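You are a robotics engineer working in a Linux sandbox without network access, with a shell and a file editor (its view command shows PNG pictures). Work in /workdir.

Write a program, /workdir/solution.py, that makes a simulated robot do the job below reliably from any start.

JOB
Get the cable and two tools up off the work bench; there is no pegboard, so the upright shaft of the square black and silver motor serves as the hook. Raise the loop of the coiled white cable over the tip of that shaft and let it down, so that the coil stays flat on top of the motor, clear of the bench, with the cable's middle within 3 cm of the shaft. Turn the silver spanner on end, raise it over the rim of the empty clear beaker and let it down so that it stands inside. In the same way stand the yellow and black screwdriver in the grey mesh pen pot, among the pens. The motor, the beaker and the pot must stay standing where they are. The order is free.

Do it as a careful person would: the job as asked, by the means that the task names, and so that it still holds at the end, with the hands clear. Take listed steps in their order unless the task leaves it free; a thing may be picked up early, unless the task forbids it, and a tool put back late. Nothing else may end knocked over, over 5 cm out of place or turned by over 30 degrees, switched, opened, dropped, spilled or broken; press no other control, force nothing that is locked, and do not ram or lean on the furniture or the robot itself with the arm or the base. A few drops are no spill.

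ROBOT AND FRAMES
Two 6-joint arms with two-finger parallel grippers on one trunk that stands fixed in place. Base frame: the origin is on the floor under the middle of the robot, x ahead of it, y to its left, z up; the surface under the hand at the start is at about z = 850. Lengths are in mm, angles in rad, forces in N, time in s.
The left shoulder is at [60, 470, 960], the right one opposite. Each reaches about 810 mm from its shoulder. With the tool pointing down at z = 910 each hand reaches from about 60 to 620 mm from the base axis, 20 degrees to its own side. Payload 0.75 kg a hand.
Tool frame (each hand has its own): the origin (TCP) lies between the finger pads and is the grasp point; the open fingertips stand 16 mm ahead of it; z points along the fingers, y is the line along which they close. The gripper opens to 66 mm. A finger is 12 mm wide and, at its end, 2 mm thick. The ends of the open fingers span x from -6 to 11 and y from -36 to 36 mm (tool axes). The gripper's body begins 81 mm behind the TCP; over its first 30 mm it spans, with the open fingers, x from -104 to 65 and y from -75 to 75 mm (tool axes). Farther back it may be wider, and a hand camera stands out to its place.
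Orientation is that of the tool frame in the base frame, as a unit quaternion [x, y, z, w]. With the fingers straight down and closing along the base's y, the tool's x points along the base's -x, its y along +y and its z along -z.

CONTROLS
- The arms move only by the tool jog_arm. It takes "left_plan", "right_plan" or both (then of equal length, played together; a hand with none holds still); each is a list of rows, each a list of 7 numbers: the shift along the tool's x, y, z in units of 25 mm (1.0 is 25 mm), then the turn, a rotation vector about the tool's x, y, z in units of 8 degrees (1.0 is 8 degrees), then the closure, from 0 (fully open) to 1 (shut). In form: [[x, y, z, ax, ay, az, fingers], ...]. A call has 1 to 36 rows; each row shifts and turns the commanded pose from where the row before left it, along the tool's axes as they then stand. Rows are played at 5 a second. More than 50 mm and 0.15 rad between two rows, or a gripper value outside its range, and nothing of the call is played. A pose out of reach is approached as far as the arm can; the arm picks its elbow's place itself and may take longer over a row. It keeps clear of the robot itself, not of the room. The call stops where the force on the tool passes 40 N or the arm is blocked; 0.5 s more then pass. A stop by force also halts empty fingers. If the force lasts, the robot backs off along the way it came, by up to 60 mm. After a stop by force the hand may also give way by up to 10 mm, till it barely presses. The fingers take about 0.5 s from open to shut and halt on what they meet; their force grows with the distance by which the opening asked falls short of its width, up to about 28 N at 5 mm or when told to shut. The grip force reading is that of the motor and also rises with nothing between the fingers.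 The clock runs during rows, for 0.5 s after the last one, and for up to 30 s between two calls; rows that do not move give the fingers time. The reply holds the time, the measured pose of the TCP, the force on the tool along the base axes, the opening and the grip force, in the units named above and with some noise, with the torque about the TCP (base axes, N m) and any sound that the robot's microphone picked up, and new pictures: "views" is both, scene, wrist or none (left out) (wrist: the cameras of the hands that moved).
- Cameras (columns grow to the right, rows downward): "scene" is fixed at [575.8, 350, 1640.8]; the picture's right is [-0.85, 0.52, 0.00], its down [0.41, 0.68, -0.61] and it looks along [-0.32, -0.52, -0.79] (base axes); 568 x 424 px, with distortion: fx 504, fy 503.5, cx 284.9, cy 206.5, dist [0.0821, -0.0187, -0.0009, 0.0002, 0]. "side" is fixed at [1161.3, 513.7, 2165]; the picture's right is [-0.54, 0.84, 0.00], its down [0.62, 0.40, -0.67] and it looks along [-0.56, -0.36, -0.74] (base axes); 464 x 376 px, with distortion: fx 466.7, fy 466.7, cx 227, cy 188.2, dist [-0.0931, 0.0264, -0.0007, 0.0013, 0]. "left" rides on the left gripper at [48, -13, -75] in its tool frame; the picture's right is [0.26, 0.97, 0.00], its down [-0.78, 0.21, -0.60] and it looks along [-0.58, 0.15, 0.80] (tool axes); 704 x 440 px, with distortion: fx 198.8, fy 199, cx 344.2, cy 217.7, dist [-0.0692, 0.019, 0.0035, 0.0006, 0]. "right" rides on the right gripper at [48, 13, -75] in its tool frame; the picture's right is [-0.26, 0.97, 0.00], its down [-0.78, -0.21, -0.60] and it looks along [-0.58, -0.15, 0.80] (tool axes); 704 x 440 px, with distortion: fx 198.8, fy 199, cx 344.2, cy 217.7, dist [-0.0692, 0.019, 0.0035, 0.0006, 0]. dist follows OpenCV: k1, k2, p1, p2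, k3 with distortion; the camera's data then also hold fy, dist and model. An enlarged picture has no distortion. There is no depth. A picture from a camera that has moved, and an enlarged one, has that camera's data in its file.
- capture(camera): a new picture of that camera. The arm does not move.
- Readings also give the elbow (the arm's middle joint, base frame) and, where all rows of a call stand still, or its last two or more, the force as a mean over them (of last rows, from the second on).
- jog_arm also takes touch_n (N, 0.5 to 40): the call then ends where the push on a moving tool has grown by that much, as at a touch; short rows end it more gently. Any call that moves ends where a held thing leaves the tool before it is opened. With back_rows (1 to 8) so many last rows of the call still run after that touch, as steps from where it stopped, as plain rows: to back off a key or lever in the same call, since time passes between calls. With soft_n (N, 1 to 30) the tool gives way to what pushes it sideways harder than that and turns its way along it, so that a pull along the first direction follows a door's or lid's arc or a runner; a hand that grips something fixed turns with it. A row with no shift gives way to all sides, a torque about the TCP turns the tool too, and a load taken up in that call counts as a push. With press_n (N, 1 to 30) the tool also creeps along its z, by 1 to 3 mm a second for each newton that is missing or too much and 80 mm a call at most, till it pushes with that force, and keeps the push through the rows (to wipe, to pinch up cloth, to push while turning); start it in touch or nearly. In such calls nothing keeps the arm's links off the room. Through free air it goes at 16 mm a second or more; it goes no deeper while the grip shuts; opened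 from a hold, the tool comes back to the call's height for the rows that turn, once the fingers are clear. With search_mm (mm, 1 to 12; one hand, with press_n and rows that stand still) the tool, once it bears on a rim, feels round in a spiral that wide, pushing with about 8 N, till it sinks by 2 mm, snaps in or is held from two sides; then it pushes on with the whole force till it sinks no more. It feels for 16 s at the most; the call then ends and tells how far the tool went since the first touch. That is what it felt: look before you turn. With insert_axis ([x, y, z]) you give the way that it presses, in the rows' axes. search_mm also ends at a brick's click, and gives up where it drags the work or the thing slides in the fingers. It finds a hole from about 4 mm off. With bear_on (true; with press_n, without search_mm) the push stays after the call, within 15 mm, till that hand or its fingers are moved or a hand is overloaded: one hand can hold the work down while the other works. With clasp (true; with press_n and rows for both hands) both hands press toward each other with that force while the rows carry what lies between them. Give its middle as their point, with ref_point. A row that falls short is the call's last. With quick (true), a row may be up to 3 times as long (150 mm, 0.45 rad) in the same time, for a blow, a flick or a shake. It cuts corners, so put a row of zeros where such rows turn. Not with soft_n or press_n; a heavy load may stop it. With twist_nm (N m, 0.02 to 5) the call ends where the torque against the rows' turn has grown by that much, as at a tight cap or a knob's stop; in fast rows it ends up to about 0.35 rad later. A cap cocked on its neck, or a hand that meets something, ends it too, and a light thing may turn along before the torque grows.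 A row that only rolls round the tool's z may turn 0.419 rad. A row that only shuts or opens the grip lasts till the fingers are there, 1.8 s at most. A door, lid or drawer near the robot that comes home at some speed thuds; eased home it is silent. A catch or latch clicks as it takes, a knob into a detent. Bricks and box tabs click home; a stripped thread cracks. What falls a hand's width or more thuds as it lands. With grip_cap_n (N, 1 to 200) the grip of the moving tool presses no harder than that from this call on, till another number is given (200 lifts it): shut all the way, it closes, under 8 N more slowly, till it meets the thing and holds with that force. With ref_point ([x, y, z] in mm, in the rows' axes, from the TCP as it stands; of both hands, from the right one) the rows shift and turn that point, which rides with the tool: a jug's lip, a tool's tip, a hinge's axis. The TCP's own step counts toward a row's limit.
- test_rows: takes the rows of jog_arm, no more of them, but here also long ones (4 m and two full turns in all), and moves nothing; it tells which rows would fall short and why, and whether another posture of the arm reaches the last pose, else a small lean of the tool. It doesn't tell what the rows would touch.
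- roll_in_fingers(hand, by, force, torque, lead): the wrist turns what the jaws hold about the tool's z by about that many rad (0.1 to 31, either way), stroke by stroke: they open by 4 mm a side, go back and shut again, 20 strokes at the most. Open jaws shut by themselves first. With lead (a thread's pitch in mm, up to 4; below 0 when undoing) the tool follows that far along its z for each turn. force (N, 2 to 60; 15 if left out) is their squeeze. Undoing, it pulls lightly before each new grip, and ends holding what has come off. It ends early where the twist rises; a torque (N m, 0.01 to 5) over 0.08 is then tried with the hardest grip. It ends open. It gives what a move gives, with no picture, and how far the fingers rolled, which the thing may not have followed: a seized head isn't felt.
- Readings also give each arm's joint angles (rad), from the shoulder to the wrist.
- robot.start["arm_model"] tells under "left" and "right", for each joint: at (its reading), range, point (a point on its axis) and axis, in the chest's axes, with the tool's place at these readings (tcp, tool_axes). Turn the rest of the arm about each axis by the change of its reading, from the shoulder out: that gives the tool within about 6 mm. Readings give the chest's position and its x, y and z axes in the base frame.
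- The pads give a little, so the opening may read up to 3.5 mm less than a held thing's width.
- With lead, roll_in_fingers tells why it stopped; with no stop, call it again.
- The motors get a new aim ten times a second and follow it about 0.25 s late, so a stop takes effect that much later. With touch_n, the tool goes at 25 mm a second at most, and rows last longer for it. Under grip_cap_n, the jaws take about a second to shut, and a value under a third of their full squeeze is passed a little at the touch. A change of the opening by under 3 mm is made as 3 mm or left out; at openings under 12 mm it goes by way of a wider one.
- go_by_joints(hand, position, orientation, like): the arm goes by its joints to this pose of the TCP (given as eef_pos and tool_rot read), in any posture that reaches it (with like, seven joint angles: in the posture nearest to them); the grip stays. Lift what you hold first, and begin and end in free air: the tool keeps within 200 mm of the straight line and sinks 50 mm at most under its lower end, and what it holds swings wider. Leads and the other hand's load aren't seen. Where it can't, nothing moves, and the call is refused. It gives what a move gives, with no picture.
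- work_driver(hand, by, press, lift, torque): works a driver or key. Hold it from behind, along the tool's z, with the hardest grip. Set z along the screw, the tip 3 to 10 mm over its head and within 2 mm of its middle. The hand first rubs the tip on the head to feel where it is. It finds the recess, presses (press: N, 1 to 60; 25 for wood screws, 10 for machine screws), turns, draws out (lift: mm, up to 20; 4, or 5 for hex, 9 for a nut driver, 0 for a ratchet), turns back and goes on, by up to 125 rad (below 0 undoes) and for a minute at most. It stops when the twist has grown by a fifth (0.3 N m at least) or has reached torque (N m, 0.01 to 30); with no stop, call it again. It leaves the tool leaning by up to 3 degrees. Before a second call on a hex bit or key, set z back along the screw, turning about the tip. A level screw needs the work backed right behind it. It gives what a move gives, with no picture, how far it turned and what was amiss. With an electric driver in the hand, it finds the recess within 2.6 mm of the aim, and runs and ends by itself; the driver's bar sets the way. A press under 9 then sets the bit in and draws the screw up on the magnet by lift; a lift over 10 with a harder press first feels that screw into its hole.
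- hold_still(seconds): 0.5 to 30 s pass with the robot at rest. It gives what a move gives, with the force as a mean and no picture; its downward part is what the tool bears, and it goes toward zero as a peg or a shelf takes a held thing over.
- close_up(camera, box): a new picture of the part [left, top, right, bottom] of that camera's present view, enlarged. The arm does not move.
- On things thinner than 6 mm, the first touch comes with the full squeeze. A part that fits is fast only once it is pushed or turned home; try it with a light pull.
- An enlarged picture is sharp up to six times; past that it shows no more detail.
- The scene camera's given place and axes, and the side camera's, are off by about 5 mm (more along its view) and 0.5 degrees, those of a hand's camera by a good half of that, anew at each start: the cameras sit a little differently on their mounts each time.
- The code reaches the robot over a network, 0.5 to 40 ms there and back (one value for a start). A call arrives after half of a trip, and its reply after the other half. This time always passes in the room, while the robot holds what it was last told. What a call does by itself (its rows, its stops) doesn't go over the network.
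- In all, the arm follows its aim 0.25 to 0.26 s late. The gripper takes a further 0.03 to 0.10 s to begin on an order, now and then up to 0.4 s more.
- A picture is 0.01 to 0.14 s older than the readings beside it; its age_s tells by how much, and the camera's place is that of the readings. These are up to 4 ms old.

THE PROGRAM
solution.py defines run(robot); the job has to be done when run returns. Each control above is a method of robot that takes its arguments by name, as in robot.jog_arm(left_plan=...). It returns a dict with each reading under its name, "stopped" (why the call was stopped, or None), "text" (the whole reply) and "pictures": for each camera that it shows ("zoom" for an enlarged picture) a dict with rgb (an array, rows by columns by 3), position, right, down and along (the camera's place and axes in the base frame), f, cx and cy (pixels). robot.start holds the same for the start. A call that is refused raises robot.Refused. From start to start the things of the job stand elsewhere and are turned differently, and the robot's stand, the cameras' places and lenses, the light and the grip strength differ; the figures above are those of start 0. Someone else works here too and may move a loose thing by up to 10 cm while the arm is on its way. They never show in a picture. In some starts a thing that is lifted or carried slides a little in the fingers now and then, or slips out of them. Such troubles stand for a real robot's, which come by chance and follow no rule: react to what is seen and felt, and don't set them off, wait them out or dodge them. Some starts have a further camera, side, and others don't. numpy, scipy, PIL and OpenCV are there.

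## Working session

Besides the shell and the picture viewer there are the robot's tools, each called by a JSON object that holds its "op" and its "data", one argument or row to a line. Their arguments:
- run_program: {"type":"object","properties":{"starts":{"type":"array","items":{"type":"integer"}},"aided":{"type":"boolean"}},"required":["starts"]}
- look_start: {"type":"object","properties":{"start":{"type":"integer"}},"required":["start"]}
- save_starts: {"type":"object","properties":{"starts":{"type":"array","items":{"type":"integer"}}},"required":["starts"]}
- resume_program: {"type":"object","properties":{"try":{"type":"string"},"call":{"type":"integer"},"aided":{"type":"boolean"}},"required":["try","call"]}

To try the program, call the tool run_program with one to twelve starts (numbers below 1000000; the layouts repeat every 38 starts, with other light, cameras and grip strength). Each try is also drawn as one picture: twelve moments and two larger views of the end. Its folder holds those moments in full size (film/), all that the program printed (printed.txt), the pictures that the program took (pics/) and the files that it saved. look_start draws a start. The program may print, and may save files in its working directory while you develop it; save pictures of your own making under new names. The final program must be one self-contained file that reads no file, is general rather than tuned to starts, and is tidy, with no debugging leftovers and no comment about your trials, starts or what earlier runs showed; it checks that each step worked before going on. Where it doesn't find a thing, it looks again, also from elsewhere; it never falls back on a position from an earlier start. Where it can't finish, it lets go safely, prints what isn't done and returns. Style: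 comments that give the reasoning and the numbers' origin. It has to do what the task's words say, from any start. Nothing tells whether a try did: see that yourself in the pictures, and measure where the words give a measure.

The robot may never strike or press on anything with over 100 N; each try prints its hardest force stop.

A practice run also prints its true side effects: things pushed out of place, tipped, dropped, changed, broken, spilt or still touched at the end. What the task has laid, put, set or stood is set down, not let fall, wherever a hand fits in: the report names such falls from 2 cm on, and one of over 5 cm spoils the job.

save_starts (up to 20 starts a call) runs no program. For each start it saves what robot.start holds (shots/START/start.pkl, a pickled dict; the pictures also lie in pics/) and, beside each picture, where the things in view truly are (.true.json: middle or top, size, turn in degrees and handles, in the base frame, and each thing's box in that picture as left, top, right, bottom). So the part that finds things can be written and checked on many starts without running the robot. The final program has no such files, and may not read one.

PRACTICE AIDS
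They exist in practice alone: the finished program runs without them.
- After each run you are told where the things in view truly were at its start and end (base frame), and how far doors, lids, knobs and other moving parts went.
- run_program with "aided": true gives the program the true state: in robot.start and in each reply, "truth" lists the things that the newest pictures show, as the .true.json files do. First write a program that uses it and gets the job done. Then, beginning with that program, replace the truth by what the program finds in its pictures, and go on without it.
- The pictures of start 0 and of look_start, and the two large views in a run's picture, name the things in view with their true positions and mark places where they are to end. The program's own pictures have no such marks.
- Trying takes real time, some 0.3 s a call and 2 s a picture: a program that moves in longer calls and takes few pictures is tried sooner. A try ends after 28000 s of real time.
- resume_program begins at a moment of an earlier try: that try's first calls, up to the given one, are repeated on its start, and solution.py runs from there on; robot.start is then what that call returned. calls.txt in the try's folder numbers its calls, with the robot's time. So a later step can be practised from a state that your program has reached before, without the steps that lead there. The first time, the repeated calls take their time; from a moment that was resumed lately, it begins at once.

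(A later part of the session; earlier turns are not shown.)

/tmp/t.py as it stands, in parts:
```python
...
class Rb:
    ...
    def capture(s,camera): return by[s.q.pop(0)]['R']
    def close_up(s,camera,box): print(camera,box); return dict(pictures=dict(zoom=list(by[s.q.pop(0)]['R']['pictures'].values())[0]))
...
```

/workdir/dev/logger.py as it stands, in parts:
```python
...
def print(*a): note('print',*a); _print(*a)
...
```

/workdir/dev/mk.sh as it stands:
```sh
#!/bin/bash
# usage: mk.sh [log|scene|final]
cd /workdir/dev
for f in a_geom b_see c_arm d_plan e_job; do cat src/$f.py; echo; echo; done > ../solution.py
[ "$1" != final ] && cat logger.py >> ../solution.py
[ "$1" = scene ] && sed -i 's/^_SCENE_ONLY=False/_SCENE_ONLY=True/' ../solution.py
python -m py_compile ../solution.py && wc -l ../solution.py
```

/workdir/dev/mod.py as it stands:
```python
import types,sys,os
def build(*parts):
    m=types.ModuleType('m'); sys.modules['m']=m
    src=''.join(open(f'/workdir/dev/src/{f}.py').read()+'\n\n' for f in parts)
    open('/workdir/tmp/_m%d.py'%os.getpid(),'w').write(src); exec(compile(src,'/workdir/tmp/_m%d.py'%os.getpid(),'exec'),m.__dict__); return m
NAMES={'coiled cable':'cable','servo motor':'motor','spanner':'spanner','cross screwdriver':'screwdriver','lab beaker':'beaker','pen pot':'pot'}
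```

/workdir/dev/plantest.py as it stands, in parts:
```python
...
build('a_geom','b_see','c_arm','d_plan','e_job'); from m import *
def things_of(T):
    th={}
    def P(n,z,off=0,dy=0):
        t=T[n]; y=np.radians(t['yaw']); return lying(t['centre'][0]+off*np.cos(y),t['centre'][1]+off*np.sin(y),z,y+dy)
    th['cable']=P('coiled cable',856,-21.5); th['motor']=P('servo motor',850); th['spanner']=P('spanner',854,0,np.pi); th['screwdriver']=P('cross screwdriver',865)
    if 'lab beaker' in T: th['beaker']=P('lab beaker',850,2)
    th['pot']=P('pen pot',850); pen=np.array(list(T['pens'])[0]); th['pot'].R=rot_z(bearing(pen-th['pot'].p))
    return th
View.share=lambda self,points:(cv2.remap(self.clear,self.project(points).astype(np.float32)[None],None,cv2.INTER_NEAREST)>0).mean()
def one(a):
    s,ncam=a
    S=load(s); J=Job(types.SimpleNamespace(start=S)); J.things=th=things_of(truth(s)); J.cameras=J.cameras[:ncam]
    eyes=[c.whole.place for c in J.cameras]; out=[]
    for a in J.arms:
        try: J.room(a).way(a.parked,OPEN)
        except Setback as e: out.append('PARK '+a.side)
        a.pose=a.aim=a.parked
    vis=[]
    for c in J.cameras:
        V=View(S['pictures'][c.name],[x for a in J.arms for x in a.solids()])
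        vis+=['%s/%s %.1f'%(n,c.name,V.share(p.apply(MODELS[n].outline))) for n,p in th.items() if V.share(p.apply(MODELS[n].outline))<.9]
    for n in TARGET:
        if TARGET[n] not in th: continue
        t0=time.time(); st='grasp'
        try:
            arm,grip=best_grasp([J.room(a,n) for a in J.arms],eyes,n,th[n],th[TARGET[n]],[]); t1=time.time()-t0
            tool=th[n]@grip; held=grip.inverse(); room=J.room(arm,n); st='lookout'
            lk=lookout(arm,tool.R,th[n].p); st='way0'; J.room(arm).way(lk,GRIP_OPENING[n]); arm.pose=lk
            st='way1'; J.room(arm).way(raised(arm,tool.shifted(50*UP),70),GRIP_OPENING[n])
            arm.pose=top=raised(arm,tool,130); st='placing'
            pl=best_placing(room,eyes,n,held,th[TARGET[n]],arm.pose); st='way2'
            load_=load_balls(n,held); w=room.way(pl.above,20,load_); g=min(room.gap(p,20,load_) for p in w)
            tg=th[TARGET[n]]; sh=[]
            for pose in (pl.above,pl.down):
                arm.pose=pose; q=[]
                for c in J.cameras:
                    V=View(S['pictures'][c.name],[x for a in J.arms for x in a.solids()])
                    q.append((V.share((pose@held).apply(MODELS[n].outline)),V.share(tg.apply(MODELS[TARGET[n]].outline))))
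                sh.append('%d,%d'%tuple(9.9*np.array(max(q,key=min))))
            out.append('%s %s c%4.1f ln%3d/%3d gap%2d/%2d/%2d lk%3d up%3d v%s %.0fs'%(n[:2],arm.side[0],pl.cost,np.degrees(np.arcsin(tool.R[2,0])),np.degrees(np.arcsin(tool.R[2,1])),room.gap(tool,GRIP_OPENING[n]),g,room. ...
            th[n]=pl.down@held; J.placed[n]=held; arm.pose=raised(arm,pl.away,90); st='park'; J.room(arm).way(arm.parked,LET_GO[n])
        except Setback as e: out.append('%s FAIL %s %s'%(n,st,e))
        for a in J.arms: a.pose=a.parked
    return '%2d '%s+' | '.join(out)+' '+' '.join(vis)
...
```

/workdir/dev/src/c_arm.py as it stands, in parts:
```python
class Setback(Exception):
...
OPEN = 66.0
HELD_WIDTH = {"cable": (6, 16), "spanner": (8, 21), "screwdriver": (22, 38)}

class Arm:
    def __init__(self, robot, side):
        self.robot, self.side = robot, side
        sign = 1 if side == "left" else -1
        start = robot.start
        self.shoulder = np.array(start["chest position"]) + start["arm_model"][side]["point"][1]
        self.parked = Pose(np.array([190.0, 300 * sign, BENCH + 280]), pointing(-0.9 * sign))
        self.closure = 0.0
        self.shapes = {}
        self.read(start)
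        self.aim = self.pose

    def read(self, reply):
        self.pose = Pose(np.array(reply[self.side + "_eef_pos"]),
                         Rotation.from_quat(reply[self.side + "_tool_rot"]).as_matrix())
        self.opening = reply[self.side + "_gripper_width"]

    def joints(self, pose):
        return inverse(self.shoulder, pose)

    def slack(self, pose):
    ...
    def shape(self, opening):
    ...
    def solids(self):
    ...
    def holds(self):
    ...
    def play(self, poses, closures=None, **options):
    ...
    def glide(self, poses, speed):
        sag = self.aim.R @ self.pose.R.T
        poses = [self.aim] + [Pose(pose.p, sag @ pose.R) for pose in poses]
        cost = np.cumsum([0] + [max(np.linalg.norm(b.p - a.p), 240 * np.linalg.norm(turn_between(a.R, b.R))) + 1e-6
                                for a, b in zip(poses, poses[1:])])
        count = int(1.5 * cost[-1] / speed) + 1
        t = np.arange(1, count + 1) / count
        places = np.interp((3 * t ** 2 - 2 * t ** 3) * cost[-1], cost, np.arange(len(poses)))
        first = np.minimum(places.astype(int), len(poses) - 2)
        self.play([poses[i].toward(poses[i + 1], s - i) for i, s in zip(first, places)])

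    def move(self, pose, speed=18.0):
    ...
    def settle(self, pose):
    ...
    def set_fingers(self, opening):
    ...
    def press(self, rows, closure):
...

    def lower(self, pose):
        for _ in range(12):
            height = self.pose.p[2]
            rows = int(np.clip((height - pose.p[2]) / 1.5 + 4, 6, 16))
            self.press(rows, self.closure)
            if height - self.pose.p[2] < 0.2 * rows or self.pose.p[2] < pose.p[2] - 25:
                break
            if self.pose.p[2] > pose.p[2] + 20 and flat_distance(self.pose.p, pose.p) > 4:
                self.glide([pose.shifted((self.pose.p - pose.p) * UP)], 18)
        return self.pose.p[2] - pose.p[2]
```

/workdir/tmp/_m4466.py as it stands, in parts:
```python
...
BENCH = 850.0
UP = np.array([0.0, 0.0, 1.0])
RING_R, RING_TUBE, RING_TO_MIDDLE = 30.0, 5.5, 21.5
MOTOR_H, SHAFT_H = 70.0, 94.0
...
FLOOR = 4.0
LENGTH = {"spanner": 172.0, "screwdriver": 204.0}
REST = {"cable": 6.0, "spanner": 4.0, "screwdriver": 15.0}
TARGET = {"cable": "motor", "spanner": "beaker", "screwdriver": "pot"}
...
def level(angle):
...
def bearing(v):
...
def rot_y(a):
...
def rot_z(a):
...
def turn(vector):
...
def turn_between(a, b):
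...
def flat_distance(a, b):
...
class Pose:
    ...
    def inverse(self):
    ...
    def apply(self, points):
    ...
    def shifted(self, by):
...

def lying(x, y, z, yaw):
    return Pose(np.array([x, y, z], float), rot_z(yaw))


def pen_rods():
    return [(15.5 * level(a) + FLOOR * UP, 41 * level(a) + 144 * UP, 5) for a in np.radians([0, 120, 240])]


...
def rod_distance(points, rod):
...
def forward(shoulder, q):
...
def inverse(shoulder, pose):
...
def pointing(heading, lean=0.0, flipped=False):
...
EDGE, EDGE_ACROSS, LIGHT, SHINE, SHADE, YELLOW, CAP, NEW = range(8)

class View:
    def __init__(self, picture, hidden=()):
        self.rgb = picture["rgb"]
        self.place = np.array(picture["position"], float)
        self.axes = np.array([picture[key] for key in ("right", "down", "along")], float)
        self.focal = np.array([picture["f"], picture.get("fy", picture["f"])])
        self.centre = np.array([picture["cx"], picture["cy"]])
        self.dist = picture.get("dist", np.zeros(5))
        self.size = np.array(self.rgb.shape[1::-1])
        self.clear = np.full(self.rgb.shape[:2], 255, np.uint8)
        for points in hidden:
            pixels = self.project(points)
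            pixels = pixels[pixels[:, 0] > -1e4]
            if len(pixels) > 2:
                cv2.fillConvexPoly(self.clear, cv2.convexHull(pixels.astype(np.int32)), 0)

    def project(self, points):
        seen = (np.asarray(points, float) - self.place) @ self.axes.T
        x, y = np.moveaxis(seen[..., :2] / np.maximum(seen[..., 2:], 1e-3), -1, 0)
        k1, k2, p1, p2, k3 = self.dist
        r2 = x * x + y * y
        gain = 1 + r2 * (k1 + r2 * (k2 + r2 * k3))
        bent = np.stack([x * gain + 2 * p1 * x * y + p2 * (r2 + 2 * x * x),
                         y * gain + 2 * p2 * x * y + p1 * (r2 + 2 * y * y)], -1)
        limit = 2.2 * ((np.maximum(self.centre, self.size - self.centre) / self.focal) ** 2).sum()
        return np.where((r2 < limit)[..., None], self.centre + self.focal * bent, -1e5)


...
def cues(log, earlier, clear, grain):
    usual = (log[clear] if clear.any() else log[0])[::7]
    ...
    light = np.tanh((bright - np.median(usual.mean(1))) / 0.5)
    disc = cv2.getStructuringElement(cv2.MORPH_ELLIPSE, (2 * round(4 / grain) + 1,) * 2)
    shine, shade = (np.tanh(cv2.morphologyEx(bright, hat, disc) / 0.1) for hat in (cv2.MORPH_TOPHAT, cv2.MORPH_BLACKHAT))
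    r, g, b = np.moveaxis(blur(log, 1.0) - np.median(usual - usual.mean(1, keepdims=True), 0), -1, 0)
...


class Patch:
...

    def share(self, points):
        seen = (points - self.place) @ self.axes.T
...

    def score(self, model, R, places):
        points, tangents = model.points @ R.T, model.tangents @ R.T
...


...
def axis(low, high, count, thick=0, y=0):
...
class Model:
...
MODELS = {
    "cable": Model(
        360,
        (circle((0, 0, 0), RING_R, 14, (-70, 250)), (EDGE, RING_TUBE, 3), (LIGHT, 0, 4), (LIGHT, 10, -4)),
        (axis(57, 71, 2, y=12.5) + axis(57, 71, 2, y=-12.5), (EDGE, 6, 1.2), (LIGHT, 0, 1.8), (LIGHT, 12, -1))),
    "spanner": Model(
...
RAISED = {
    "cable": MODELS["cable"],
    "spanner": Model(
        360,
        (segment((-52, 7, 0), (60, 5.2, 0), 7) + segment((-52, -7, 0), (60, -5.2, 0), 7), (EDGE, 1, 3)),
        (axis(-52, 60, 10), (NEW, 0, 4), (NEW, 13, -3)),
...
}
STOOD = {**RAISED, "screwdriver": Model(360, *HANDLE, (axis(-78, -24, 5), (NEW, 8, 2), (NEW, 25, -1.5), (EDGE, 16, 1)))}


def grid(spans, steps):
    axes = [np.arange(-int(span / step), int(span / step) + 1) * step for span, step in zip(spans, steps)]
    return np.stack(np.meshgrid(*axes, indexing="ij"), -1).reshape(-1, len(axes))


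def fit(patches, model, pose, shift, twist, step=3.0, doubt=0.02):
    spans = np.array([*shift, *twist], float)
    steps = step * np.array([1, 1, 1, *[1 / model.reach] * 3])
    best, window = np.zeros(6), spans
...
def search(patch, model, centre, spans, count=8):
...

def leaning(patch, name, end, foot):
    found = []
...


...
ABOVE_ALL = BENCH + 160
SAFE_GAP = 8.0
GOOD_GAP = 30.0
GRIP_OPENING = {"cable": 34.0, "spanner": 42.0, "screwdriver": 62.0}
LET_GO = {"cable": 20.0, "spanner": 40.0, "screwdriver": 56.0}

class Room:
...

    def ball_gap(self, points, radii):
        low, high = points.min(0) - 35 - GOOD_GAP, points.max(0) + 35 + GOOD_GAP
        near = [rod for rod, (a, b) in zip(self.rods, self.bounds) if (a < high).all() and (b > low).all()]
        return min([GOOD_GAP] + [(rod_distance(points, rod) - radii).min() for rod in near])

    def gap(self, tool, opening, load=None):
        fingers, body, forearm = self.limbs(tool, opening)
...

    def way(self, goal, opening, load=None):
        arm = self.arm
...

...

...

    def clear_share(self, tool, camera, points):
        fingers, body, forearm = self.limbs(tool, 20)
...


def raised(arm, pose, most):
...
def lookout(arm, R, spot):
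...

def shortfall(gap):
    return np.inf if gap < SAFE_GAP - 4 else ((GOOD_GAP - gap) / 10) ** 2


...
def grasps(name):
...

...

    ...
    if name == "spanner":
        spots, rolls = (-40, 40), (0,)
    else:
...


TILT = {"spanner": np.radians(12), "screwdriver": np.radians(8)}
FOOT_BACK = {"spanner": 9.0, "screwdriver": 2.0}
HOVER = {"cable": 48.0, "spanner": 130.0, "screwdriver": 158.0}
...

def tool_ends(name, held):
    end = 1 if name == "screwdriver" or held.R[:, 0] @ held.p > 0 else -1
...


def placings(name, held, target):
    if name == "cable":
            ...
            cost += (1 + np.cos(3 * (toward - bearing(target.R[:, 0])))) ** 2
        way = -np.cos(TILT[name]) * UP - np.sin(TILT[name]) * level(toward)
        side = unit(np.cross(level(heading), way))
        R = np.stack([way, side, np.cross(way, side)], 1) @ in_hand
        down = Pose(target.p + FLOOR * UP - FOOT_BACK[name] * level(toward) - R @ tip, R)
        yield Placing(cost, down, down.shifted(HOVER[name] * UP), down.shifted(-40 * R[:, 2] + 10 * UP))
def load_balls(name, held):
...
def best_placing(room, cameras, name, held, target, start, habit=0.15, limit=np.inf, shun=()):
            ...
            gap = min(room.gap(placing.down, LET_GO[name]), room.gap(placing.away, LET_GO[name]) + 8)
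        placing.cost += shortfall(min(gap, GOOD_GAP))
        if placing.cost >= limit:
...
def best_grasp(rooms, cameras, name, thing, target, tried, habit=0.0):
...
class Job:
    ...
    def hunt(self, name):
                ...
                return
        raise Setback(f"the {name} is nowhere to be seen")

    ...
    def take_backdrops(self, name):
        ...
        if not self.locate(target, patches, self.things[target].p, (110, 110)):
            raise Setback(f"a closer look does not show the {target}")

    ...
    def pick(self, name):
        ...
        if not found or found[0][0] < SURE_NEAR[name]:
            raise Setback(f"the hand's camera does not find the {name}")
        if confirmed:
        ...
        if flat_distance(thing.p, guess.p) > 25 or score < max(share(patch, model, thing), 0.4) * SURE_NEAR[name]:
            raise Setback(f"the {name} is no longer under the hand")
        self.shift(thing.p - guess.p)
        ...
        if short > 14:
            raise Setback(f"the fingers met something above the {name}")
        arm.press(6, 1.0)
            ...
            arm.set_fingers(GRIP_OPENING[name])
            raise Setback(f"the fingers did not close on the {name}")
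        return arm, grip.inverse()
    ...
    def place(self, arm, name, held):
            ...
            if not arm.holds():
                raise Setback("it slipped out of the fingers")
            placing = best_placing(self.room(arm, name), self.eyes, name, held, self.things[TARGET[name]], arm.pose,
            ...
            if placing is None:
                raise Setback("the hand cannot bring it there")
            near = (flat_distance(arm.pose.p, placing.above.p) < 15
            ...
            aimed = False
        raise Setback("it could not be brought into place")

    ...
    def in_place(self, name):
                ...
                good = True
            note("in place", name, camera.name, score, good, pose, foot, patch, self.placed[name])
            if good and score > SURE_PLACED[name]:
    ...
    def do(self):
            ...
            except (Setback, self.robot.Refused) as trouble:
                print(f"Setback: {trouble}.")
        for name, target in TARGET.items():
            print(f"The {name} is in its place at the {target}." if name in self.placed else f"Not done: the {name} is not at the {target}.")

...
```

View /workdir/tmp/a.png

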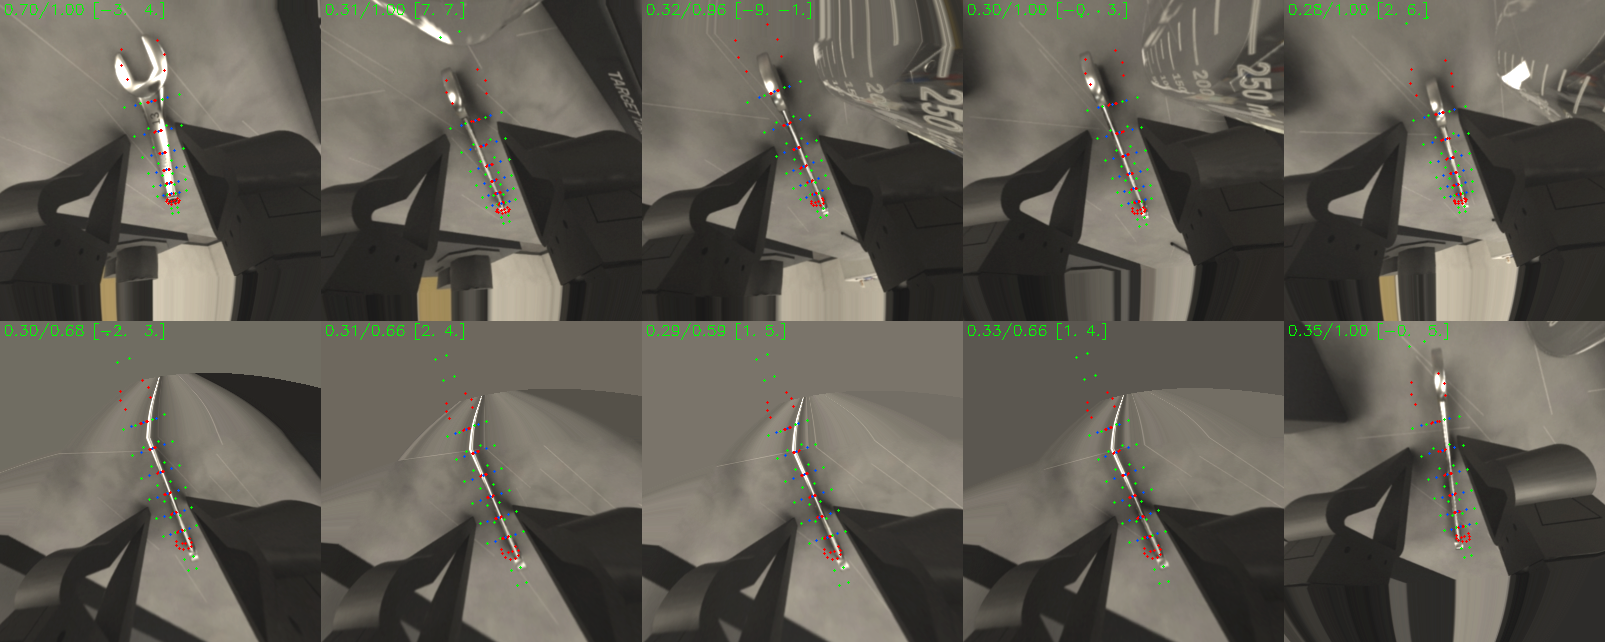

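```bash
cd /workdir/dev; cp -r src src_v9; python - <<'E'
import re
def sub(f,a,b,n=1):
    s=open(f'src/{f}.py').read(); assert s.count(a)>=1,(f,a); open(f'src/{f}.py','w').write(s.replace(a,b) if n==0 else s.replace(a,b,n))
def between(f,a,b,new):
    s=open(f'src/{f}.py').read(); i=s.index(a); j=s.index(b,i) if b else len(s); open(f'src/{f}.py','w').write(s[:i]+new+s[j:])

sub('a_geom','''def lying(x, y, z, yaw):
    return Pose(np.array([x, y, z], float), rot_z(yaw))
''','''def long_end(name, held):
    return 1 if name == "screwdriver" or held.R[:, 0] @ held.p > 0 else -1


def tool_ends(name, held):
    return np.outer((1, -1), (long_end(name, held) * LENGTH[name] / 2, 0, 0))


def pivoted(name, held, droop, swing=0.0):
    hinge = np.array([0, 0, 16 - REST[name]])
    R = rot_z(swing) @ rot_y(-np.sign(long_end(name, held) * held.R[0, 0]) * droop)
    return Pose(hinge - R @ hinge, R) @ held
''')
between('d_plan','def tool_ends','def placings','')

between('b_see','    def __init__(self, picture, hidden=()):','    def project','''    def __init__(self, picture, hidden=(), erased=()):
        self.rgb = picture["rgb"]
        self.place = np.array(picture["position"], float)
        self.axes = np.array([picture[key] for key in ("right", "down", "along")], float)
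        self.focal = np.array([picture["f"], picture.get("fy", picture["f"])])
        self.centre = np.array([picture["cx"], picture["cy"]])
        self.dist = picture.get("dist", np.zeros(5))
        self.size = np.array(self.rgb.shape[1::-1])
        self.clear = 1 - silhouette(self.project, self.rgb.shape[:2], hidden)
        if len(erased):
            gone = silhouette(self.project, self.rgb.shape[:2], erased)[..., None]
            self.rgb = np.where(gone, cv2.medianBlur(self.rgb, 121), self.rgb)

''')
sub('b_see','class View:','''def silhouette(project, shape, solids):
    mask = np.zeros(shape, np.uint8)
    for points in solids:
        pixels = project(points)
        pixels = pixels[pixels[:, 0] > -1e4]
        if len(pixels) > 2:
            cv2.fillConvexPoly(mask, cv2.convexHull(pixels.round().astype(np.int32)), 1)
    return mask


def disc(radius):
    return cv2.getStructuringElement(cv2.MORPH_ELLIPSE, (2 * round(radius) + 1,) * 2)


class View:''')
sub('b_see','''    disc = cv2.getStructuringElement(cv2.MORPH_ELLIPSE, (2 * round(4 / grain) + 1,) * 2)
    shine, shade = (np.tanh(cv2.morphologyEx(bright, hat, disc) / 0.1) for hat in (cv2.MORPH_TOPHAT, cv2.MORPH_BLACKHAT))''','''    shine, shade = (np.tanh(cv2.morphologyEx(bright, hat, disc(4 / grain)) / 0.1)
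                    for hat in (cv2.MORPH_TOPHAT, cv2.MORPH_BLACKHAT))''')
between('b_see','    def share(self, points):','    def score(self','''    def project(self, points):
        seen = (points - self.place) @ self.axes.T
        return (self.half + self.focal * seen[..., :2] / np.maximum(seen[..., 2:], 1)).astype(np.float32)

    def share(self, points):
        return float(cv2.remap(self.clear, self.project(points)[None], None, cv2.INTER_NEAREST).mean())

''')
between('b_see','STOOD = {','def grid','''STOOD = {
    **RAISED,
    "screwdriver": Model(
        360,
        (axis(-95, -87, 2, 14), (YELLOW, 7, 3), (YELLOW, 26, -2)),
        (axis(-16, 0, 2, 13), (YELLOW, 6, 2)),
        (axis(-78, -24, 5), (NEW, 8, 2), (NEW, 25, -1.5), (EDGE, 16, 1))),
}


''')
between('b_see','def leaning',None,'''def find_hand(patches, tcp, solids, height):
    moves = grid((48, 48, height), (2, 2, 4))
    scores = -0.05 * ((moves / (48, 48, 20)) ** 2).sum(1)
    for patch in patches:
        hand, whole = (silhouette(patch.project, patch.clear.shape, part) for part in (solids[:5], solids))
        fringe = cv2.dilate(hand, disc(9)) > whole
        template = (hand / max(hand.sum(), 1) - fringe / max(fringe.sum(), 1)).astype(np.float32)
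        new = np.split(patch.cues, 8)[NEW] - patch.clear / 2
        match = cv2.matchTemplate(np.pad(new, 80), template, cv2.TM_CCORR)
        scores += cv2.remap(match, 80 + patch.project(tcp + moves)[None] - patch.project(tcp), None, cv2.INTER_LINEAR)[0]
    return scores.max() / len(patches), moves[scores.argmax()]


def find_held(patches, name, tool, held, height):
    model, found = RAISED[name], []
    moves = grid((20, 8, 8), (5, 4, 4))
    away = 0.02 * ((moves / (20, 8, 8)) ** 2).sum(1)
    for droop, swing in itertools.product(np.radians(np.arange(-72, 73, 4)), np.radians([-6, -3, 0, 3, 6])):
        slipped = pivoted(name, held, droop, swing)
        if long_end(name, held) * slipped.R[2, 0] > -0.6:
            pose = tool @ slipped
            places = pose.p + np.outer(moves[:, 0], pose.R[:, 0]) + moves[:, [1, 2, 0]] * (1, 1, 0)
            scores = sum(patch.score(model, pose.R, places) for patch in patches) - away - 0.1 * abs(droop)
            found.append((scores.max(), Pose(places[scores.argmax()], pose.R)))
    return fit(patches, model, max(found, key=lambda item: item[0])[1], (5, 5, height), (0.06, 0.06, 0.06))


def find_stood(patch, name, end, foot):
    found = []
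    feet = grid((36, 36, 0), (4, 4, 1))
    rolls = (0, 45, 90, 135) if name == "spanner" else (0,)
    for angles in itertools.product(range(0, 360, 10), (6, 12, 18, 24, 30, 35, 40, 45), rolls):
        heading, lean, roll = np.radians(angles)
        frame = rot_z(heading) @ rot_y(lean) @ rot_z(roll)
        lifted = max(92 - 72 / np.tan(lean), 0)
        at_rim = feet + (92 - lifted) * np.tan(lean) * level(heading)
        inside = np.maximum(np.linalg.norm(feet, axis=1), np.linalg.norm(at_rim, axis=1)) < 41
        places = foot + feet[inside] + lifted * UP + LENGTH[name] / 2 * frame[:, 2]
        R = frame @ rot_y(end * np.pi / 2)
        scores = patch.score(STOOD[name], R, places)
        found.append((scores.max(), Pose(places[scores.argmax()], R)))
    return fit([patch], STOOD[name], max(found, key=lambda item: item[0])[1], (4, 4, 4), (0.06, 0.06, 0))
''')

sub('c_arm','"spanner": (8, 21)','"spanner": (2, 21)')
sub('c_arm','''        self.closure = 0.0
''','''        self.offset = np.zeros(3)
        self.closure = 0.0
''')
sub('c_arm','''np.array(reply[self.side + "_eef_pos"]),''','''reply[self.side + "_eef_pos"] + self.offset,''')
sub('c_arm','''    def joints(self, pose):''','''    def correct(self, by):
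        by = np.clip(self.offset + by, -60, 60) - self.offset
        self.offset, self.shoulder = self.offset + by, self.shoulder + by
        self.pose, self.aim = self.pose.shifted(by), self.aim.shifted(by)

    def joints(self, pose):''')

sub('d_plan','GOOD_GAP = 30.0\n','GOOD_GAP = 30.0\nWIDE_GAP = 50.0\n')
between('d_plan','    def ball_gap','    def gap(','''    def ball_gap(self, points, radii):
        low, high = points.min(0) - 35 - WIDE_GAP, points.max(0) + 35 + WIDE_GAP
        near = [rod for rod, (a, b) in zip(self.rods, self.bounds) if (a < high).all() and (b > low).all()]
        return min([WIDE_GAP] + [(rod_distance(points, rod) - radii).min() for rod in near])

''')
between('d_plan','    def way(','    def clear_share','''    def way(self, goal, opening, load=None, swayed=None):
        arm = self.arm
        swayed = np.array([(0.0, 0, 16, 0)]) if swayed is None else swayed
        least = min(SAFE_GAP, min(self.gap(pose, opening, load) for pose in (arm.pose, goal)) - 3)
        q0, q1 = arm.joints(arm.pose), arm.joints(goal)
        t = np.linspace(0, 1, int(np.abs(q1 - q0).max() / 0.07) + 8)[1:-1]
        best, limit = None, np.inf
        for arch, wrist_lead in itertools.product((0, 0.1, 0.2, 0.35, 0.5, 0.7), (0, 0.9, -0.9)):
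            path = q0 + np.outer(t, q1 - q0)
            path[:, 1] -= arch * np.sin(np.pi * t) ** 0.6
            path[:, 3:] += np.outer(wrist_lead * t * (1 - t), (q1 - q0)[3:])
            poses = [forward(arm.shoulder, q)[0] for q in path] + [goal]
            cost = 0
            for before, pose in zip([arm.pose] + poses, poses):
                gap, balls = self.gap(pose, opening, load), pose.apply(swayed[:, :3])
                risk = (2 * ((WIDE_GAP - min(gap, self.ball_gap(balls, swayed[:, 3]) + 10)) / 20) ** 3
                        + (max(ABOVE_ALL - balls[:, 2].min(), 0) / 40) ** 2)
                cost += np.inf if gap < least else (0.5 + risk) * stride(before, pose)
                if cost >= limit:
                    break
            else:
                best, limit = poses, cost
        if best is None:
            raise Setback("there is no free way for the arm")
        return best

''')
sub('d_plan','((GOOD_GAP - gap) / 10) ** 2','(max(GOOD_GAP - gap, 0) / 10) ** 2')
sub('d_plan','shortfall(min(gap, GOOD_GAP))','shortfall(gap)')
sub('d_plan','spots, rolls = (-40, 40), (0,)','spots, rolls = (-34, 40), (0,)')
sub('d_plan','''TILT = {"spanner": np.radians(12), "screwdriver": np.radians(8)}
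FOOT_BACK = {"spanner": 9.0, "screwdriver": 2.0}''','''TILT = np.radians(8)
FOOT_AHEAD = {"spanner": 8.0, "screwdriver": 14.0}''')
sub('d_plan','TILT[name]','TILT',0)
sub('d_plan','- FOOT_BACK[name] *','+ FOOT_AHEAD[name] *')
sub('a_geom','def pen_rods','''def stride(a, b):
    return max(np.linalg.norm(b.p - a.p), 240 * np.linalg.norm(turn_between(a.R, b.R))) + 1e-6


def pen_rods''')
between('c_arm','        cost = np.cumsum','        count =','''        cost = np.cumsum([0] + [stride(a, b) for a, b in zip(poses, poses[1:])])
''')
E
cat > src/e_job.py <<'E'
SURE = {"motor": 0.6, "cable": 0.62, "pot": 0.42, "screwdriver": 0.72, "spanner": 0.6, "beaker": 0.47}
EXPECTED = 0.12
SURE_NEAR = {"cable": 0.62, "spanner": 0.33, "screwdriver": 0.6}
SURE_HAND = 0.3
SURE_HELD = {"cable": 0.45, "spanner": 0.5, "screwdriver": 0.5}
SURE_PLACED = {"cable": 0.45, "spanner": 0.45, "screwdriver": 0.5}
AREA_MIDDLE, AREA_SPANS = np.array([420.0, 0.0, BENCH]), (216, 576)
ORDER = ("cable", "spanner", "screwdriver")
ATTEMPTS = 9


def note(*words):
    pass


def discs(centre, *sizes):
    return np.array([centre + radius * level(a) + height * UP for radius, height in sizes for a in np.arange(12) * np.pi / 6])


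class Camera:
    def __init__(self, robot, name):
        self.robot, self.name = robot, name
        self.whole = View(robot.start["pictures"][name])
        self.skews = {}
        self.backdrops = {}

    def skew(self, name=None):
        return self.skews.get(name, np.median(list(self.skews.values()) or [np.zeros(3)], 0))

    def frame(self, points):
        pixels = self.whole.project(points + self.skew())
        pixels = np.clip(pixels[pixels[:, 0] > -1e4], 0, self.whole.size).astype(int)
        if len(pixels) > 1 and np.ptp(pixels, axis=0).min() > 20:
            return [*pixels.min(0).tolist(), *pixels.max(0).tolist()]

    def picture(self, box=None):
        if box:
            return self.robot.close_up(camera=self.name, box=box)["pictures"]["zoom"]
        return self.robot.capture(camera=self.name)["pictures"][self.name]


@dataclass
class Load:
    name: str
    arm: Arm
    held: Pose
    origin: Pose
    offset: np.ndarray

    @property
    def pose(self):
        return self.arm.pose @ self.held


class Job:
    def __init__(self, robot):
        self.robot = robot
        self.arms = [Arm(robot, side) for side in ("left", "right")]
        self.cameras = [Camera(robot, name) for name in ("scene", "side") if name in robot.start["pictures"]]
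        self.eyes = [camera.whole.place for camera in self.cameras]
        self.things = {}
        self.placed = {}
        self.load = None
        self.tried = {name: [] for name in TARGET}

    def view(self, camera, picture, target=None, shown=None, erased=()):
        hidden = [solid + camera.skew(target) for arm in self.arms if arm is not shown for solid in arm.solids()]
        return View(picture, hidden, erased)

    def wrist_patch(self, arm, centre, radius):
        picture = self.robot.capture(camera=arm.side)["pictures"][arm.side]
        view = View({**picture, "position": picture["position"] + arm.offset}, arm.solids()[:4])
        return Patch(view, centre, radius)

    def locate(self, name, patches, centre, spans, refine=True):
        known, model = self.things.get(name), MODELS[name]
        guesses = [known] if known else []
        centre = np.array([*centre[:2], BENCH + REST.get(name, 0)])
        for camera, patch in patches.items():
            found = search(patch, model, centre + camera.skew(name), spans)[:2]
            guesses += [pose.shifted(-camera.skew(name)) for score, pose in found if score > SURE[name] - 0.05]
        options = []
        for guess in guesses:
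            support, sightings = EXPECTED * (guess is known), {}
            for camera, patch in patches.items():
                window = 8 if guess is known and name in camera.skews else 25 if camera.skews else 45
                twist = (0, 0, 0.1 if model.period else 0)
                score, pose = fit([patch], model, guess.shifted(camera.skew(name)), (window, window, 0), twist)
                visible = share(patch, model, pose)
                note("locate", name, camera.name, guess is known, score, visible, pose)
                support += score - SURE[name] * visible
                if score > (max(visible, 0.4) * (SURE[name] - EXPECTED) if guess is known else SURE[name]):
                    sightings[camera] = pose
            if sightings:
                options.append((support, guess, sightings))
        if not options:
            return False
        _, guess, sightings = max(options, key=lambda option: option[0])
        if refine or guess is not known:
            place = np.mean([pose.p - camera.skew(name) for camera, pose in sightings.items()], 0)
            self.things[name] = Pose(place, next(iter(sightings.values())).R)
            for camera, pose in sightings.items():
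                camera.skews[name] = pose.p - place
        return True

    def survey(self, pictures=None):
        patches = {camera: Patch(self.view(camera, pictures[camera.name] if pictures else camera.picture()),
                                 AREA_MIDDLE + 40 * UP, 700) for camera in self.cameras}
        finished = [*self.placed, *(TARGET[name] for name in self.placed)]
        return [name for name in SURE if name not in finished
                and (name in self.things and self.locate(name, patches, self.things[name].p, (110, 110))
                     or self.locate(name, patches, AREA_MIDDLE, AREA_SPANS))]

    def hunt(self, name):
        for y in (0, -350, 350):
            spot = AREA_MIDDLE + (0, y, 0)
            views = {camera: self.view(camera, camera.picture(camera.frame(discs(spot, (300, 0))))) for camera in self.cameras}
            if self.locate(name, {camera: Patch(view, spot, 400) for camera, view in views.items()}, spot, (216, 216)):
                return
        for arm, y in itertools.product(self.arms, (60, 330)):
            spot = np.array([400, np.sign(arm.shoulder[1]) * y, BENCH + REST.get(name, 0)])
            self.travel(arm, lookout(arm, pointing(bearing(spot - arm.shoulder), 0.5), spot))
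            if name in self.survey():
                return self.park()
            found = search(self.wrist_patch(arm, spot, 400), MODELS[name], spot, (216, 216))
            self.park()
            if found and found[0][0] > SURE[name]:
                self.things[name] = found[0][1]
                return
        raise Setback(f"the {name} is nowhere to be seen")

    def surroundings(self, name):
        top = HOVER[name] + LENGTH.get(name, MOTOR_H) + 25
        centre = self.things[TARGET[name]].p
        return centre + top / 3 * UP, discs(centre, (150, 0), (160, 95), (110, top))

    def take_backdrops(self, name):
        target, patches = TARGET[name], {}
        centre, points = self.surroundings(name)
        for camera in self.cameras:
            balls = load_balls(name, self.things[name].shifted(camera.skew(name)))
            ghost = [discs(ball[:3], (ball[3] + 12, 0), (ball[3], ball[3])) for ball in balls]
            box = camera.frame(points)
            picture = camera.picture(box)
            camera.backdrops[name] = box, self.view(camera, picture, erased=ghost)
            patches[camera] = Patch(self.view(camera, picture), centre, 280)
        if not self.locate(target, patches, self.things[target].p, (110, 110)):
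            raise Setback(f"a closer look does not show the {target}")

    def room(self, arm, *without):
        stood = [TARGET[name] for name in self.placed if name in LENGTH]
        return Room(self.things, stood, self.arms, arm, without)

    def travel(self, arm, goal):
        opening = max(arm.opening, OPEN * (1 - arm.closure))
        if self.load and self.load.arm is arm:
            name, held = self.load.name, self.load.held
            droops = (0, 0.45, 0.9) if name in LENGTH else (0,)
            swayed = np.concatenate([load_balls(name, pivoted(name, held, droop)) for droop in droops])
            arm.glide(self.room(arm, name).way(goal, opening, load_balls(name, held), swayed), 22)
        else:
            arm.glide(self.room(arm).way(goal, opening), 35)
        arm.settle(goal)

    def rise(self, arm, height):
        if height - arm.pose.p[2] > 15:
            arm.glide([raised(arm, arm.pose, height - arm.pose.p[2])], 18)

    def park(self):
        for arm in self.arms:
            if np.linalg.norm(arm.pose.p - arm.offset - arm.parked.p) > 40:
                self.rise(arm, ABOVE_ALL)
                self.travel(arm, arm.parked.shifted(arm.offset))
            arm.correct(-arm.offset)

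    def aim_by_wrist(self, arm, name):
        model, guess = MODELS[name], self.things[name]
        patch = self.wrist_patch(arm, guess.p, 220)
        score, seen = fit([patch], model, guess, (100, 100, 0), (0, 0, 0.3), doubt=0.1)
        note("hover", name, score, share(patch, model, seen), guess, seen, patch, arm.pose)
        if flat_distance(seen.p, guess.p) > 25 or score < max(share(patch, model, seen), 0.4) * SURE_NEAR[name]:
            return False
        arm.correct(guess.p - seen.p)
        self.things[name] = Pose(guess.p, seen.R)
        return True

    def pick(self, name):
        def choose(arms, habit):
            return best_grasp([self.room(arm, name) for arm in arms], self.eyes, name, self.things[name],
                              self.things[TARGET[name]], self.tried[name], habit)

        arm, grip = choose(self.arms, 0.0)
        arm.closure = 1 - GRIP_OPENING[name] / OPEN
        self.travel(arm, lookout(arm, (self.things[name] @ grip).R, self.things[name].p))

        confirmed = name in self.survey()
        guess = self.things[name]
        patch = self.wrist_patch(arm, guess.p, 280)
        found = search(patch, MODELS[name], guess.p, (45, 45) if confirmed else (130, 130))
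        note("lookout", name, confirmed, guess, found[:3], patch, arm.pose)
        if not found or found[0][0] < SURE_NEAR[name]:
            raise Setback(f"the hand's camera does not find the {name}")
        seen = found[0][1]
        self.things[name] = Pose(guess.p if confirmed else seen.p, seen.R)
        arm, grip = choose([arm], 1.0)
        arm.correct(self.things[name].p - seen.p)
        hover = (self.things[name] @ grip).shifted(50 * UP)
        self.travel(arm, raised(arm, hover, 70))
        arm.move(hover)
        if not self.aim_by_wrist(arm, name):
            raise Setback(f"the {name} is no longer under the hand")

        self.tried[name].append((arm.side, grip))
        for _ in range(3):
            tool = self.things[name] @ grip
            arm.move(tool.shifted(20 * UP))
            short = arm.lower(tool)
            note("down", name, short, tool, arm.pose)
            if short > 14:
                raise Setback(f"the fingers met something above the {name}")
            arm.correct(-short * UP)
            if not self.aim_by_wrist(arm, name) or flat_distance((self.things[name] @ grip).p, arm.pose.p) < 8:
                break
            self.rise(arm, tool.p[2] + 20)
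        self.load = Load(name, arm, arm.pose.inverse() @ self.things[name], arm.pose, arm.offset)
        arm.shut()
        note("shut", name, arm.opening, arm.pose)
        if not HELD_WIDTH[name][0] < arm.opening < HELD_WIDTH[name][1]:
            arm.set_fingers(GRIP_OPENING[name])
            raise Setback(f"the fingers did not close on the {name}")
        self.load.held = grip.inverse()
        if name == "spanner" and arm.opening < 8:
            self.load.held = self.load.held @ Pose(8 * UP, turn((np.pi / 2, 0, 0)))

    def changes(self, camera, name, picture, shown=None):
        target = TARGET[name]
        patch = Patch(self.view(camera, picture, target, shown), self.surroundings(name)[0], 280, camera.backdrops[name][1])
        patch.place = patch.place - camera.skew(target)
        return patch

    def sight(self, load, resting):
        name, arm, target, model = load.name, load.arm, TARGET[load.name], RAISED[load.name]
        pictures = {camera: camera.picture(camera.backdrops[name][0]) for camera in self.cameras}
        cameras = [camera for camera in self.cameras if target in camera.skews]
        if name in LENGTH:
            patches = [self.changes(camera, name, pictures[camera], arm) for camera in cameras]
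            patches = [patch for patch in patches if patch.share(arm.pose.apply(arm.shape(arm.opening)[0])) > 0.5]
            if not patches:
                return False
            score, astray = find_hand(patches, arm.pose.p, arm.solids(), 16 * (len(patches) > 1 and not resting))
            note("hand", name, score, astray, len(patches), patches, resting, arm.pose)
            if score < SURE_HAND:
                return False
            arm.correct(astray)
        plain = {camera: Patch(self.view(camera, picture), self.surroundings(name)[0], 280) for camera, picture in pictures.items()}
        if not self.locate(target, plain, self.things[target].p, (110, 110), False):
            return False
        patches = [self.changes(camera, name, pictures[camera]) for camera in cameras]
        patches = [patch for patch in patches if share(patch, model, load.pose) > 0.4]
        if not patches:
            return False
        stereo = len(patches) > 1 and not resting
        if name in LENGTH:
            score, seen = find_held(patches, name, arm.pose, load.held, 6 * stereo)
        else:
            score, seen = fit(patches, model, load.pose, (32, 32, 20 * stereo), (0.18, 0.18, 0.3), 4.0)
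        visible = sum(share(patch, model, seen) for patch in patches)
        note("sight", name, score, visible, len(patches), load.pose, seen, self.things[target], patches, resting, arm.pose)
        if score < SURE_HELD[name] * max(visible, 0.4):
            return False
        if name == "cable":
            arm.correct(((seen @ load.held.inverse()).p - arm.pose.p) * (1, 1, 0))
        load.held = arm.pose.inverse() @ seen
        return True

    def well_placed(self, load):
        target = self.things[TARGET[load.name]].p
        if load.name == "cable":
            return flat_distance(load.pose.p, target) < 18 and flat_distance(load.pose.apply((RING_TO_MIDDLE, 0, 0)), target) < 22
        tip = load.pose.apply(tool_ends(load.name, load.held)[0])
        return flat_distance(tip, target) < 33 and tip[2] < BENCH + 45

    def place(self, load):
        name, arm = load.name, load.arm
        shun, aimed = [], False
        self.rise(arm, arm.pose.p[2] + 130)
        arm.correct(-arm.offset)
        for _ in range(10):
            if not arm.holds():
                raise Setback("it slipped out of the fingers")
            placing = best_placing(self.room(arm, name), self.eyes, name, load.held, self.things[TARGET[name]], arm.pose,
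                                   habit=3.0 if aimed else 0.15, shun=shun)
            if placing is None:
                raise Setback("the hand cannot bring it there")
            near = (flat_distance(arm.pose.p, placing.above.p) < 15
                    and np.linalg.norm(turn_between(arm.pose.R, placing.above.R)) < 0.14)
            self.travel(arm, placing.above)
            if not (aimed and near):
                aimed = self.sight(load, False)
                if not aimed:
                    shun.append(placing.above.R)
                continue
            short = arm.lower(placing.down)
            note("lowered", name, short, placing.down, arm.pose)
            if abs(short) < 25:
                load.held = arm.pose.inverse() @ load.pose.shifted(-short * UP)
                self.sight(load, True)
                if arm.holds() and self.well_placed(load):
                    return self.let_go(load, placing)
            self.rise(arm, placing.above.p[2])
            aimed = False
        raise Setback("it could not be brought into place")

    def let_go(self, load, placing):
        arm = load.arm
        self.things[load.name] = load.pose
        self.placed[load.name] = load.held
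        arm.set_fingers(LET_GO[load.name])
        arm.glide([arm.pose.shifted(placing.away.p - placing.down.p)], 10)
        self.rise(arm, arm.pose.p[2] + 90)

    def put_back(self):
        load = self.load
        if load and load.arm.holds():
            arm, name = load.arm, load.name
            if flat_distance(arm.pose.p, load.origin.p) > 40 or np.linalg.norm(turn_between(arm.pose.R, load.origin.R)) > 0.3:
                self.rise(arm, BENCH + 80 + HOVER[name] * (1 + (name != "cable")))
                self.travel(arm, raised(arm, load.origin, 130))
            arm.correct(load.offset - arm.offset)
            arm.move(load.origin.shifted(40 * UP))
            arm.lower(load.origin)
            arm.set_fingers(GRIP_OPENING[name])
        self.load = None

    def in_place(self, name):
        target = TARGET[name]
        foot = self.things[target].p
        for camera in self.cameras:
            patch = self.changes(camera, name, camera.picture(camera.backdrops[name][0]))
            if name == "cable":
                score, pose = search(patch, RAISED[name], foot + (MOTOR_H + REST[name]) * UP, (24, 24))[0]
                good = flat_distance(pose.apply((RING_TO_MIDDLE, 0, 0)), foot) < 30
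            else:
                score, pose = find_stood(patch, name, long_end(name, self.placed[name]), foot + FLOOR * UP)
                good = True
            note("in place", name, camera.name, score, good, pose, foot, patch, self.placed[name])
            if good and score > SURE_PLACED[name]:
                return True
        return False

    def attempt(self, name):
        seen = self.survey()
        for wanted in (name, TARGET[name]):
            if wanted not in seen:
                self.hunt(wanted)
        self.take_backdrops(name)
        self.pick(name)
        self.place(self.load)

    def do(self):
        self.survey(self.robot.start["pictures"])
        attempts = dict.fromkeys(ORDER, 0)
        for _ in range(len(ORDER) * ATTEMPTS + 5):
            try:
                self.put_back()
                self.park()
                self.placed = {name: held for name, held in self.placed.items() if self.in_place(name)}
                left = [name for name in ORDER if name not in self.placed and attempts[name] < ATTEMPTS]
                if not left:
                    break
                name = min(left, key=lambda name: attempts[name] // 3)
                attempts[name] += 1
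                self.attempt(name)
            except (Setback, self.robot.Refused) as trouble:
                print(f"Setback: {trouble}.")
        for name, target in TARGET.items():
            print(f"The {name} is in its place at the {target}." if name in self.placed else f"Not done: the {name} is not at the {target}.")


def run(robot):
    Job(robot).do()
E
python - <<'E'
s=open('/workdir/dev/src/c_arm.py').read()
s=s.replace('''    def lower(self, pose):''','''    def shut(self):
        try:
            self.press(6, 1.0)
        except Setback:
            self.play([self.aim] * 5, [1.0] * 5)

    def lower(self, pose):''')
open('/workdir/dev/src/c_arm.py','w').write(s)
s=open('/workdir/dev/plantest.py').read()
s=s.replace("def things_of","def lying(x,y,z,yaw): return Pose(np.array([x,y,z],float),rot_z(yaw))\ndef things_of")
s=s.replace("w=room.way(pl.above,20,load_);","w=room.way(pl.above,20,load_,np.concatenate([load_balls(n,pivoted(n,held,d)) for d in ((0,.45,.9) if n in LENGTH else (0,))]));")
s=s.replace("for n in TARGET:","for n in ORD:").replace("def one(a):","ORD=[{'c':'cable','p':'spanner','s':'screwdriver'}[c] for c in sys.argv[3]]\ndef one(a):")
a=s.index("            out.append('%s %s c"); b=s.index("\n",a)
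s=s[:a]+"            out.append('%s %s c%4.1f g%2d/%2d/%2d s%.2f'%(n[:2],arm.side[0],pl.cost,room.gap(tool,GRIP_OPENING[n]),g,room.gap(pl.down,LET_GO[n]),min(arm.slack(p) for p in (tool,pl.above,pl.down))))"+s[b:]
open('/workdir/dev/plantest.py','w').write(s)
E
./mk.sh log; time python plantest.py 2 'range(38)' cps > ../tmp/p1.txt; cat ../tmp/p1.txt
```

```text
1276 ../solution.py
 0 ca r c 2.8 g33/28/ 0 s0.33 | sp r c 3.1 g17/38/14 s0.63 | sc l c 6.2 g16/34/ 6 s0.39 
 1 ca r c 1.6 g50/28/ 0 s0.50 | sp r c 2.0 g48/32/19 s0.27 | sc l c 1.4 g26/31/20 s0.45 
 2 ca l c 1.5 g34/28/ 0 s0.39 | sp r c 3.0 g17/38/14 s0.52 | sc l c 4.6 g17/30/12 s0.71 
 3 ca r c 1.5 g32/26/ 0 s0.41 | sp r c 0.9 g23/32/22 s0.53 | sc l c 4.0 g11/31/11 s0.36 
 4 ca r c 1.4 g27/28/ 0 s0.34 | sp r c 1.6 g25/32/19 s0.46 | sc l c 6.6 g 8/30/13 s0.11 
 5 ca r c 1.3 g36/29/ 0 s0.55 | sp r c 1.1 g19/32/21 s0.33 | sc l c 4.5 g17/31/11 s0.38 
 6 ca r c 1.4 g26/29/ 0 s0.58 | sp r c 1.7 g42/32/19 s0.63 | sc l c 2.9 g 8/34/16 s0.42 
 7 ca r c 1.5 g31/28/ 0 s0.44 | sp r c 0.6 g34/38/27 s0.42 | sc l c 3.6 g24/30/13 s0.41 
 8 ca l c 1.8 g50/29/ 0 s0.31 | sp r c 1.1 g25/38/25 s0.46 | sc l c 4.5 g21/32/11 s0.49 
 9 ca r c 1.8 g50/29/ 0 s0.33 | sp r c 2.9 g17/38/14 s0.47 | sc l c 2.3 g24/33/18 s0.37 
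10 ca r c 1.6 g44/29/ 0 s0.38 | sp r c 4.5 g17/32/ 9 s0.49 | sc l c 4.4 g12/33/11 s0.45 
11 ca r c 1.2 g50/29/ 0 s0.39 | sp r c 1.1 g50/32/21 s0.62 | sc l c 1.6 g 8/34/21 s0.45 
12 ca r c 1.5 g33/28/ 0 s0.42 | sp r c 5.2 g17/32/ 9 s0.48 | sc l c 2.2 g29/31/19 s0.43 spanner/side 0.3 beaker/side 0.0
13 ca l c 1.8 g44/28/ 0 s0.41 | sp r c 1.8 g50/32/19 s0.79 | sc l c 1.4 g43/31/22 s0.33 
14 ca l c 1.4 g34/28/ 0 s0.39 | sp r c 1.9 g50/32/19 s0.41 | sc l c 1.1 g40/33/21 s0.44 
15 ca r c 2.6 g26/28/ 0 s0.49 | sp r c 0.6 g34/38/25 s0.51 | sc l c 5.4 g17/28/14 s0.34 
16 ca r c 1.5 g36/29/ 0 s0.39 | sp r c 0.8 g50/38/25 s0.76 | sc l c 1.5 g25/31/20 s0.43 
17 ca r c 1.4 g50/29/ 0 s0.53 | sp r c 1.8 g50/32/19 s0.71 | sc l c 1.4 g 8/32/20 s0.40 
18 ca r c 1.8 g34/28/ 0 s0.51 | sp r c 0.7 g17/38/25 s0.58 | sc l c 0.7 g 8/34/24 s0.39 motor/side 0.0 spanner/side 0.0
19 ca r c 1.3 g49/29/ 0 s0.40 | sp r c 0.8 g50/38/25 s0.53 | sc l c 1.7 g29/31/20 s0.41 
20 ca r c 1.6 g50/28/ 0 s0.42 | sp r c 1.8 g39/32/19 s0.69 | sc l c 2.0 g50/32/20 s0.36 
21 ca r c 1.5 g50/28/ 0 s0.66 | sp r c 0.9 g13/32/22 s0.31 | sc l c 3.5 g14/30/14 s0.35 
22 ca r c 3.6 g24/28/ 0 s0.22 | sp r c 1.1 g14/38/25 s0.26 | sc l c 4.3 g12/31/11 s0.46 
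23 ca r c 1.5 g23/29/ 0 s0.45 | sp r c 1.8 g50/32/19 s0.55 | sc l c 1.4 g 8/31/20 s0.46 motor/side 0.5 spanner/side 0.5 beaker/side 0.0
24 ca r c 1.5 g33/29/ 0 s0.54 | sp r c 4.8 g11/32/ 9 s0.58 | sc l c 1.8 g 8/32/20 s0.42 
25 ca r c 1.4 g29/28/ 0 s0.78 | sp r c 3.0 g15/38/14 s0.51 | sc l c 6.9 g18/29/ 9 s0.24 
26 ca r c 2.4 g44/29/ 0 s0.40 | sp r c 4.4 g17/32/ 9 s0.50 | sc l c 4.5 g24/33/10 s0.61 
27 ca r c 1.9 g34/28/ 0 s0.28 | sp r c 1.8 g50/32/19 s0.65 | sc l c 3.8 g22/30/14 s0.26 
28 ca r c 1.4 g43/29/ 0 s0.43 | sp r c 1.8 g38/32/19 s0.52 | sc l c 1.8 g35/30/19 s0.43 
29 ca r c 1.5 g34/29/ 0 s0.36 | sp r c 0.6 g50/38/25 s0.65 | sc l c 1.9 g36/31/18 s0.36 
30 ca r c 1.8 g35/29/ 0 s0.44 | sp r c 2.1 g50/32/19 s0.40 | sc l c 1.9 g30/33/21 s0.25 
31 ca r c 2.7 g26/29/ 0 s0.20 | sp r c 1.1 g37/32/21 s0.42 | sc l c 2.3 g 8/32/18 s0.45 
32 ca r c 1.9 g28/28/ 0 s0.42 | spanner FAIL grasp no hand can take it from where it lies | sc l c 4.8 g17/31/12 s0.58 motor/side 0.7 beaker/side 0.1
33 ca r c 2.7 g23/29/ 0 s0.36 | sp r c 0.5 g13/38/28 s0.53 | sc l c 1.9 g29/34/22 s0.71 motor/side 0.4
34 ca r c 1.4 g38/26/ 0 s0.43 | sc l c 5.6 g24/31/ 9 s0.31 
35 ca r c 1.9 g33/25/ 0 s0.29 | sp r c 2.7 g17/38/14 s0.50 | sc l c 1.2 g27/33/21 s0.52 
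36 ca r c 1.4 g44/28/ 0 s0.42 | sp r c 2.8 g17/38/14 s0.40 | sc l c 7.0 g24/28/10 s0.41 
37 ca r c 1.4 g38/29/ 0 s0.49 | sp r c 1.0 g50/32/21 s0.45 | sc l c 2.1 g16/33/16 s0.43 
real	1m33.926s
user	3m0.045s
sys	0m0.195s
```

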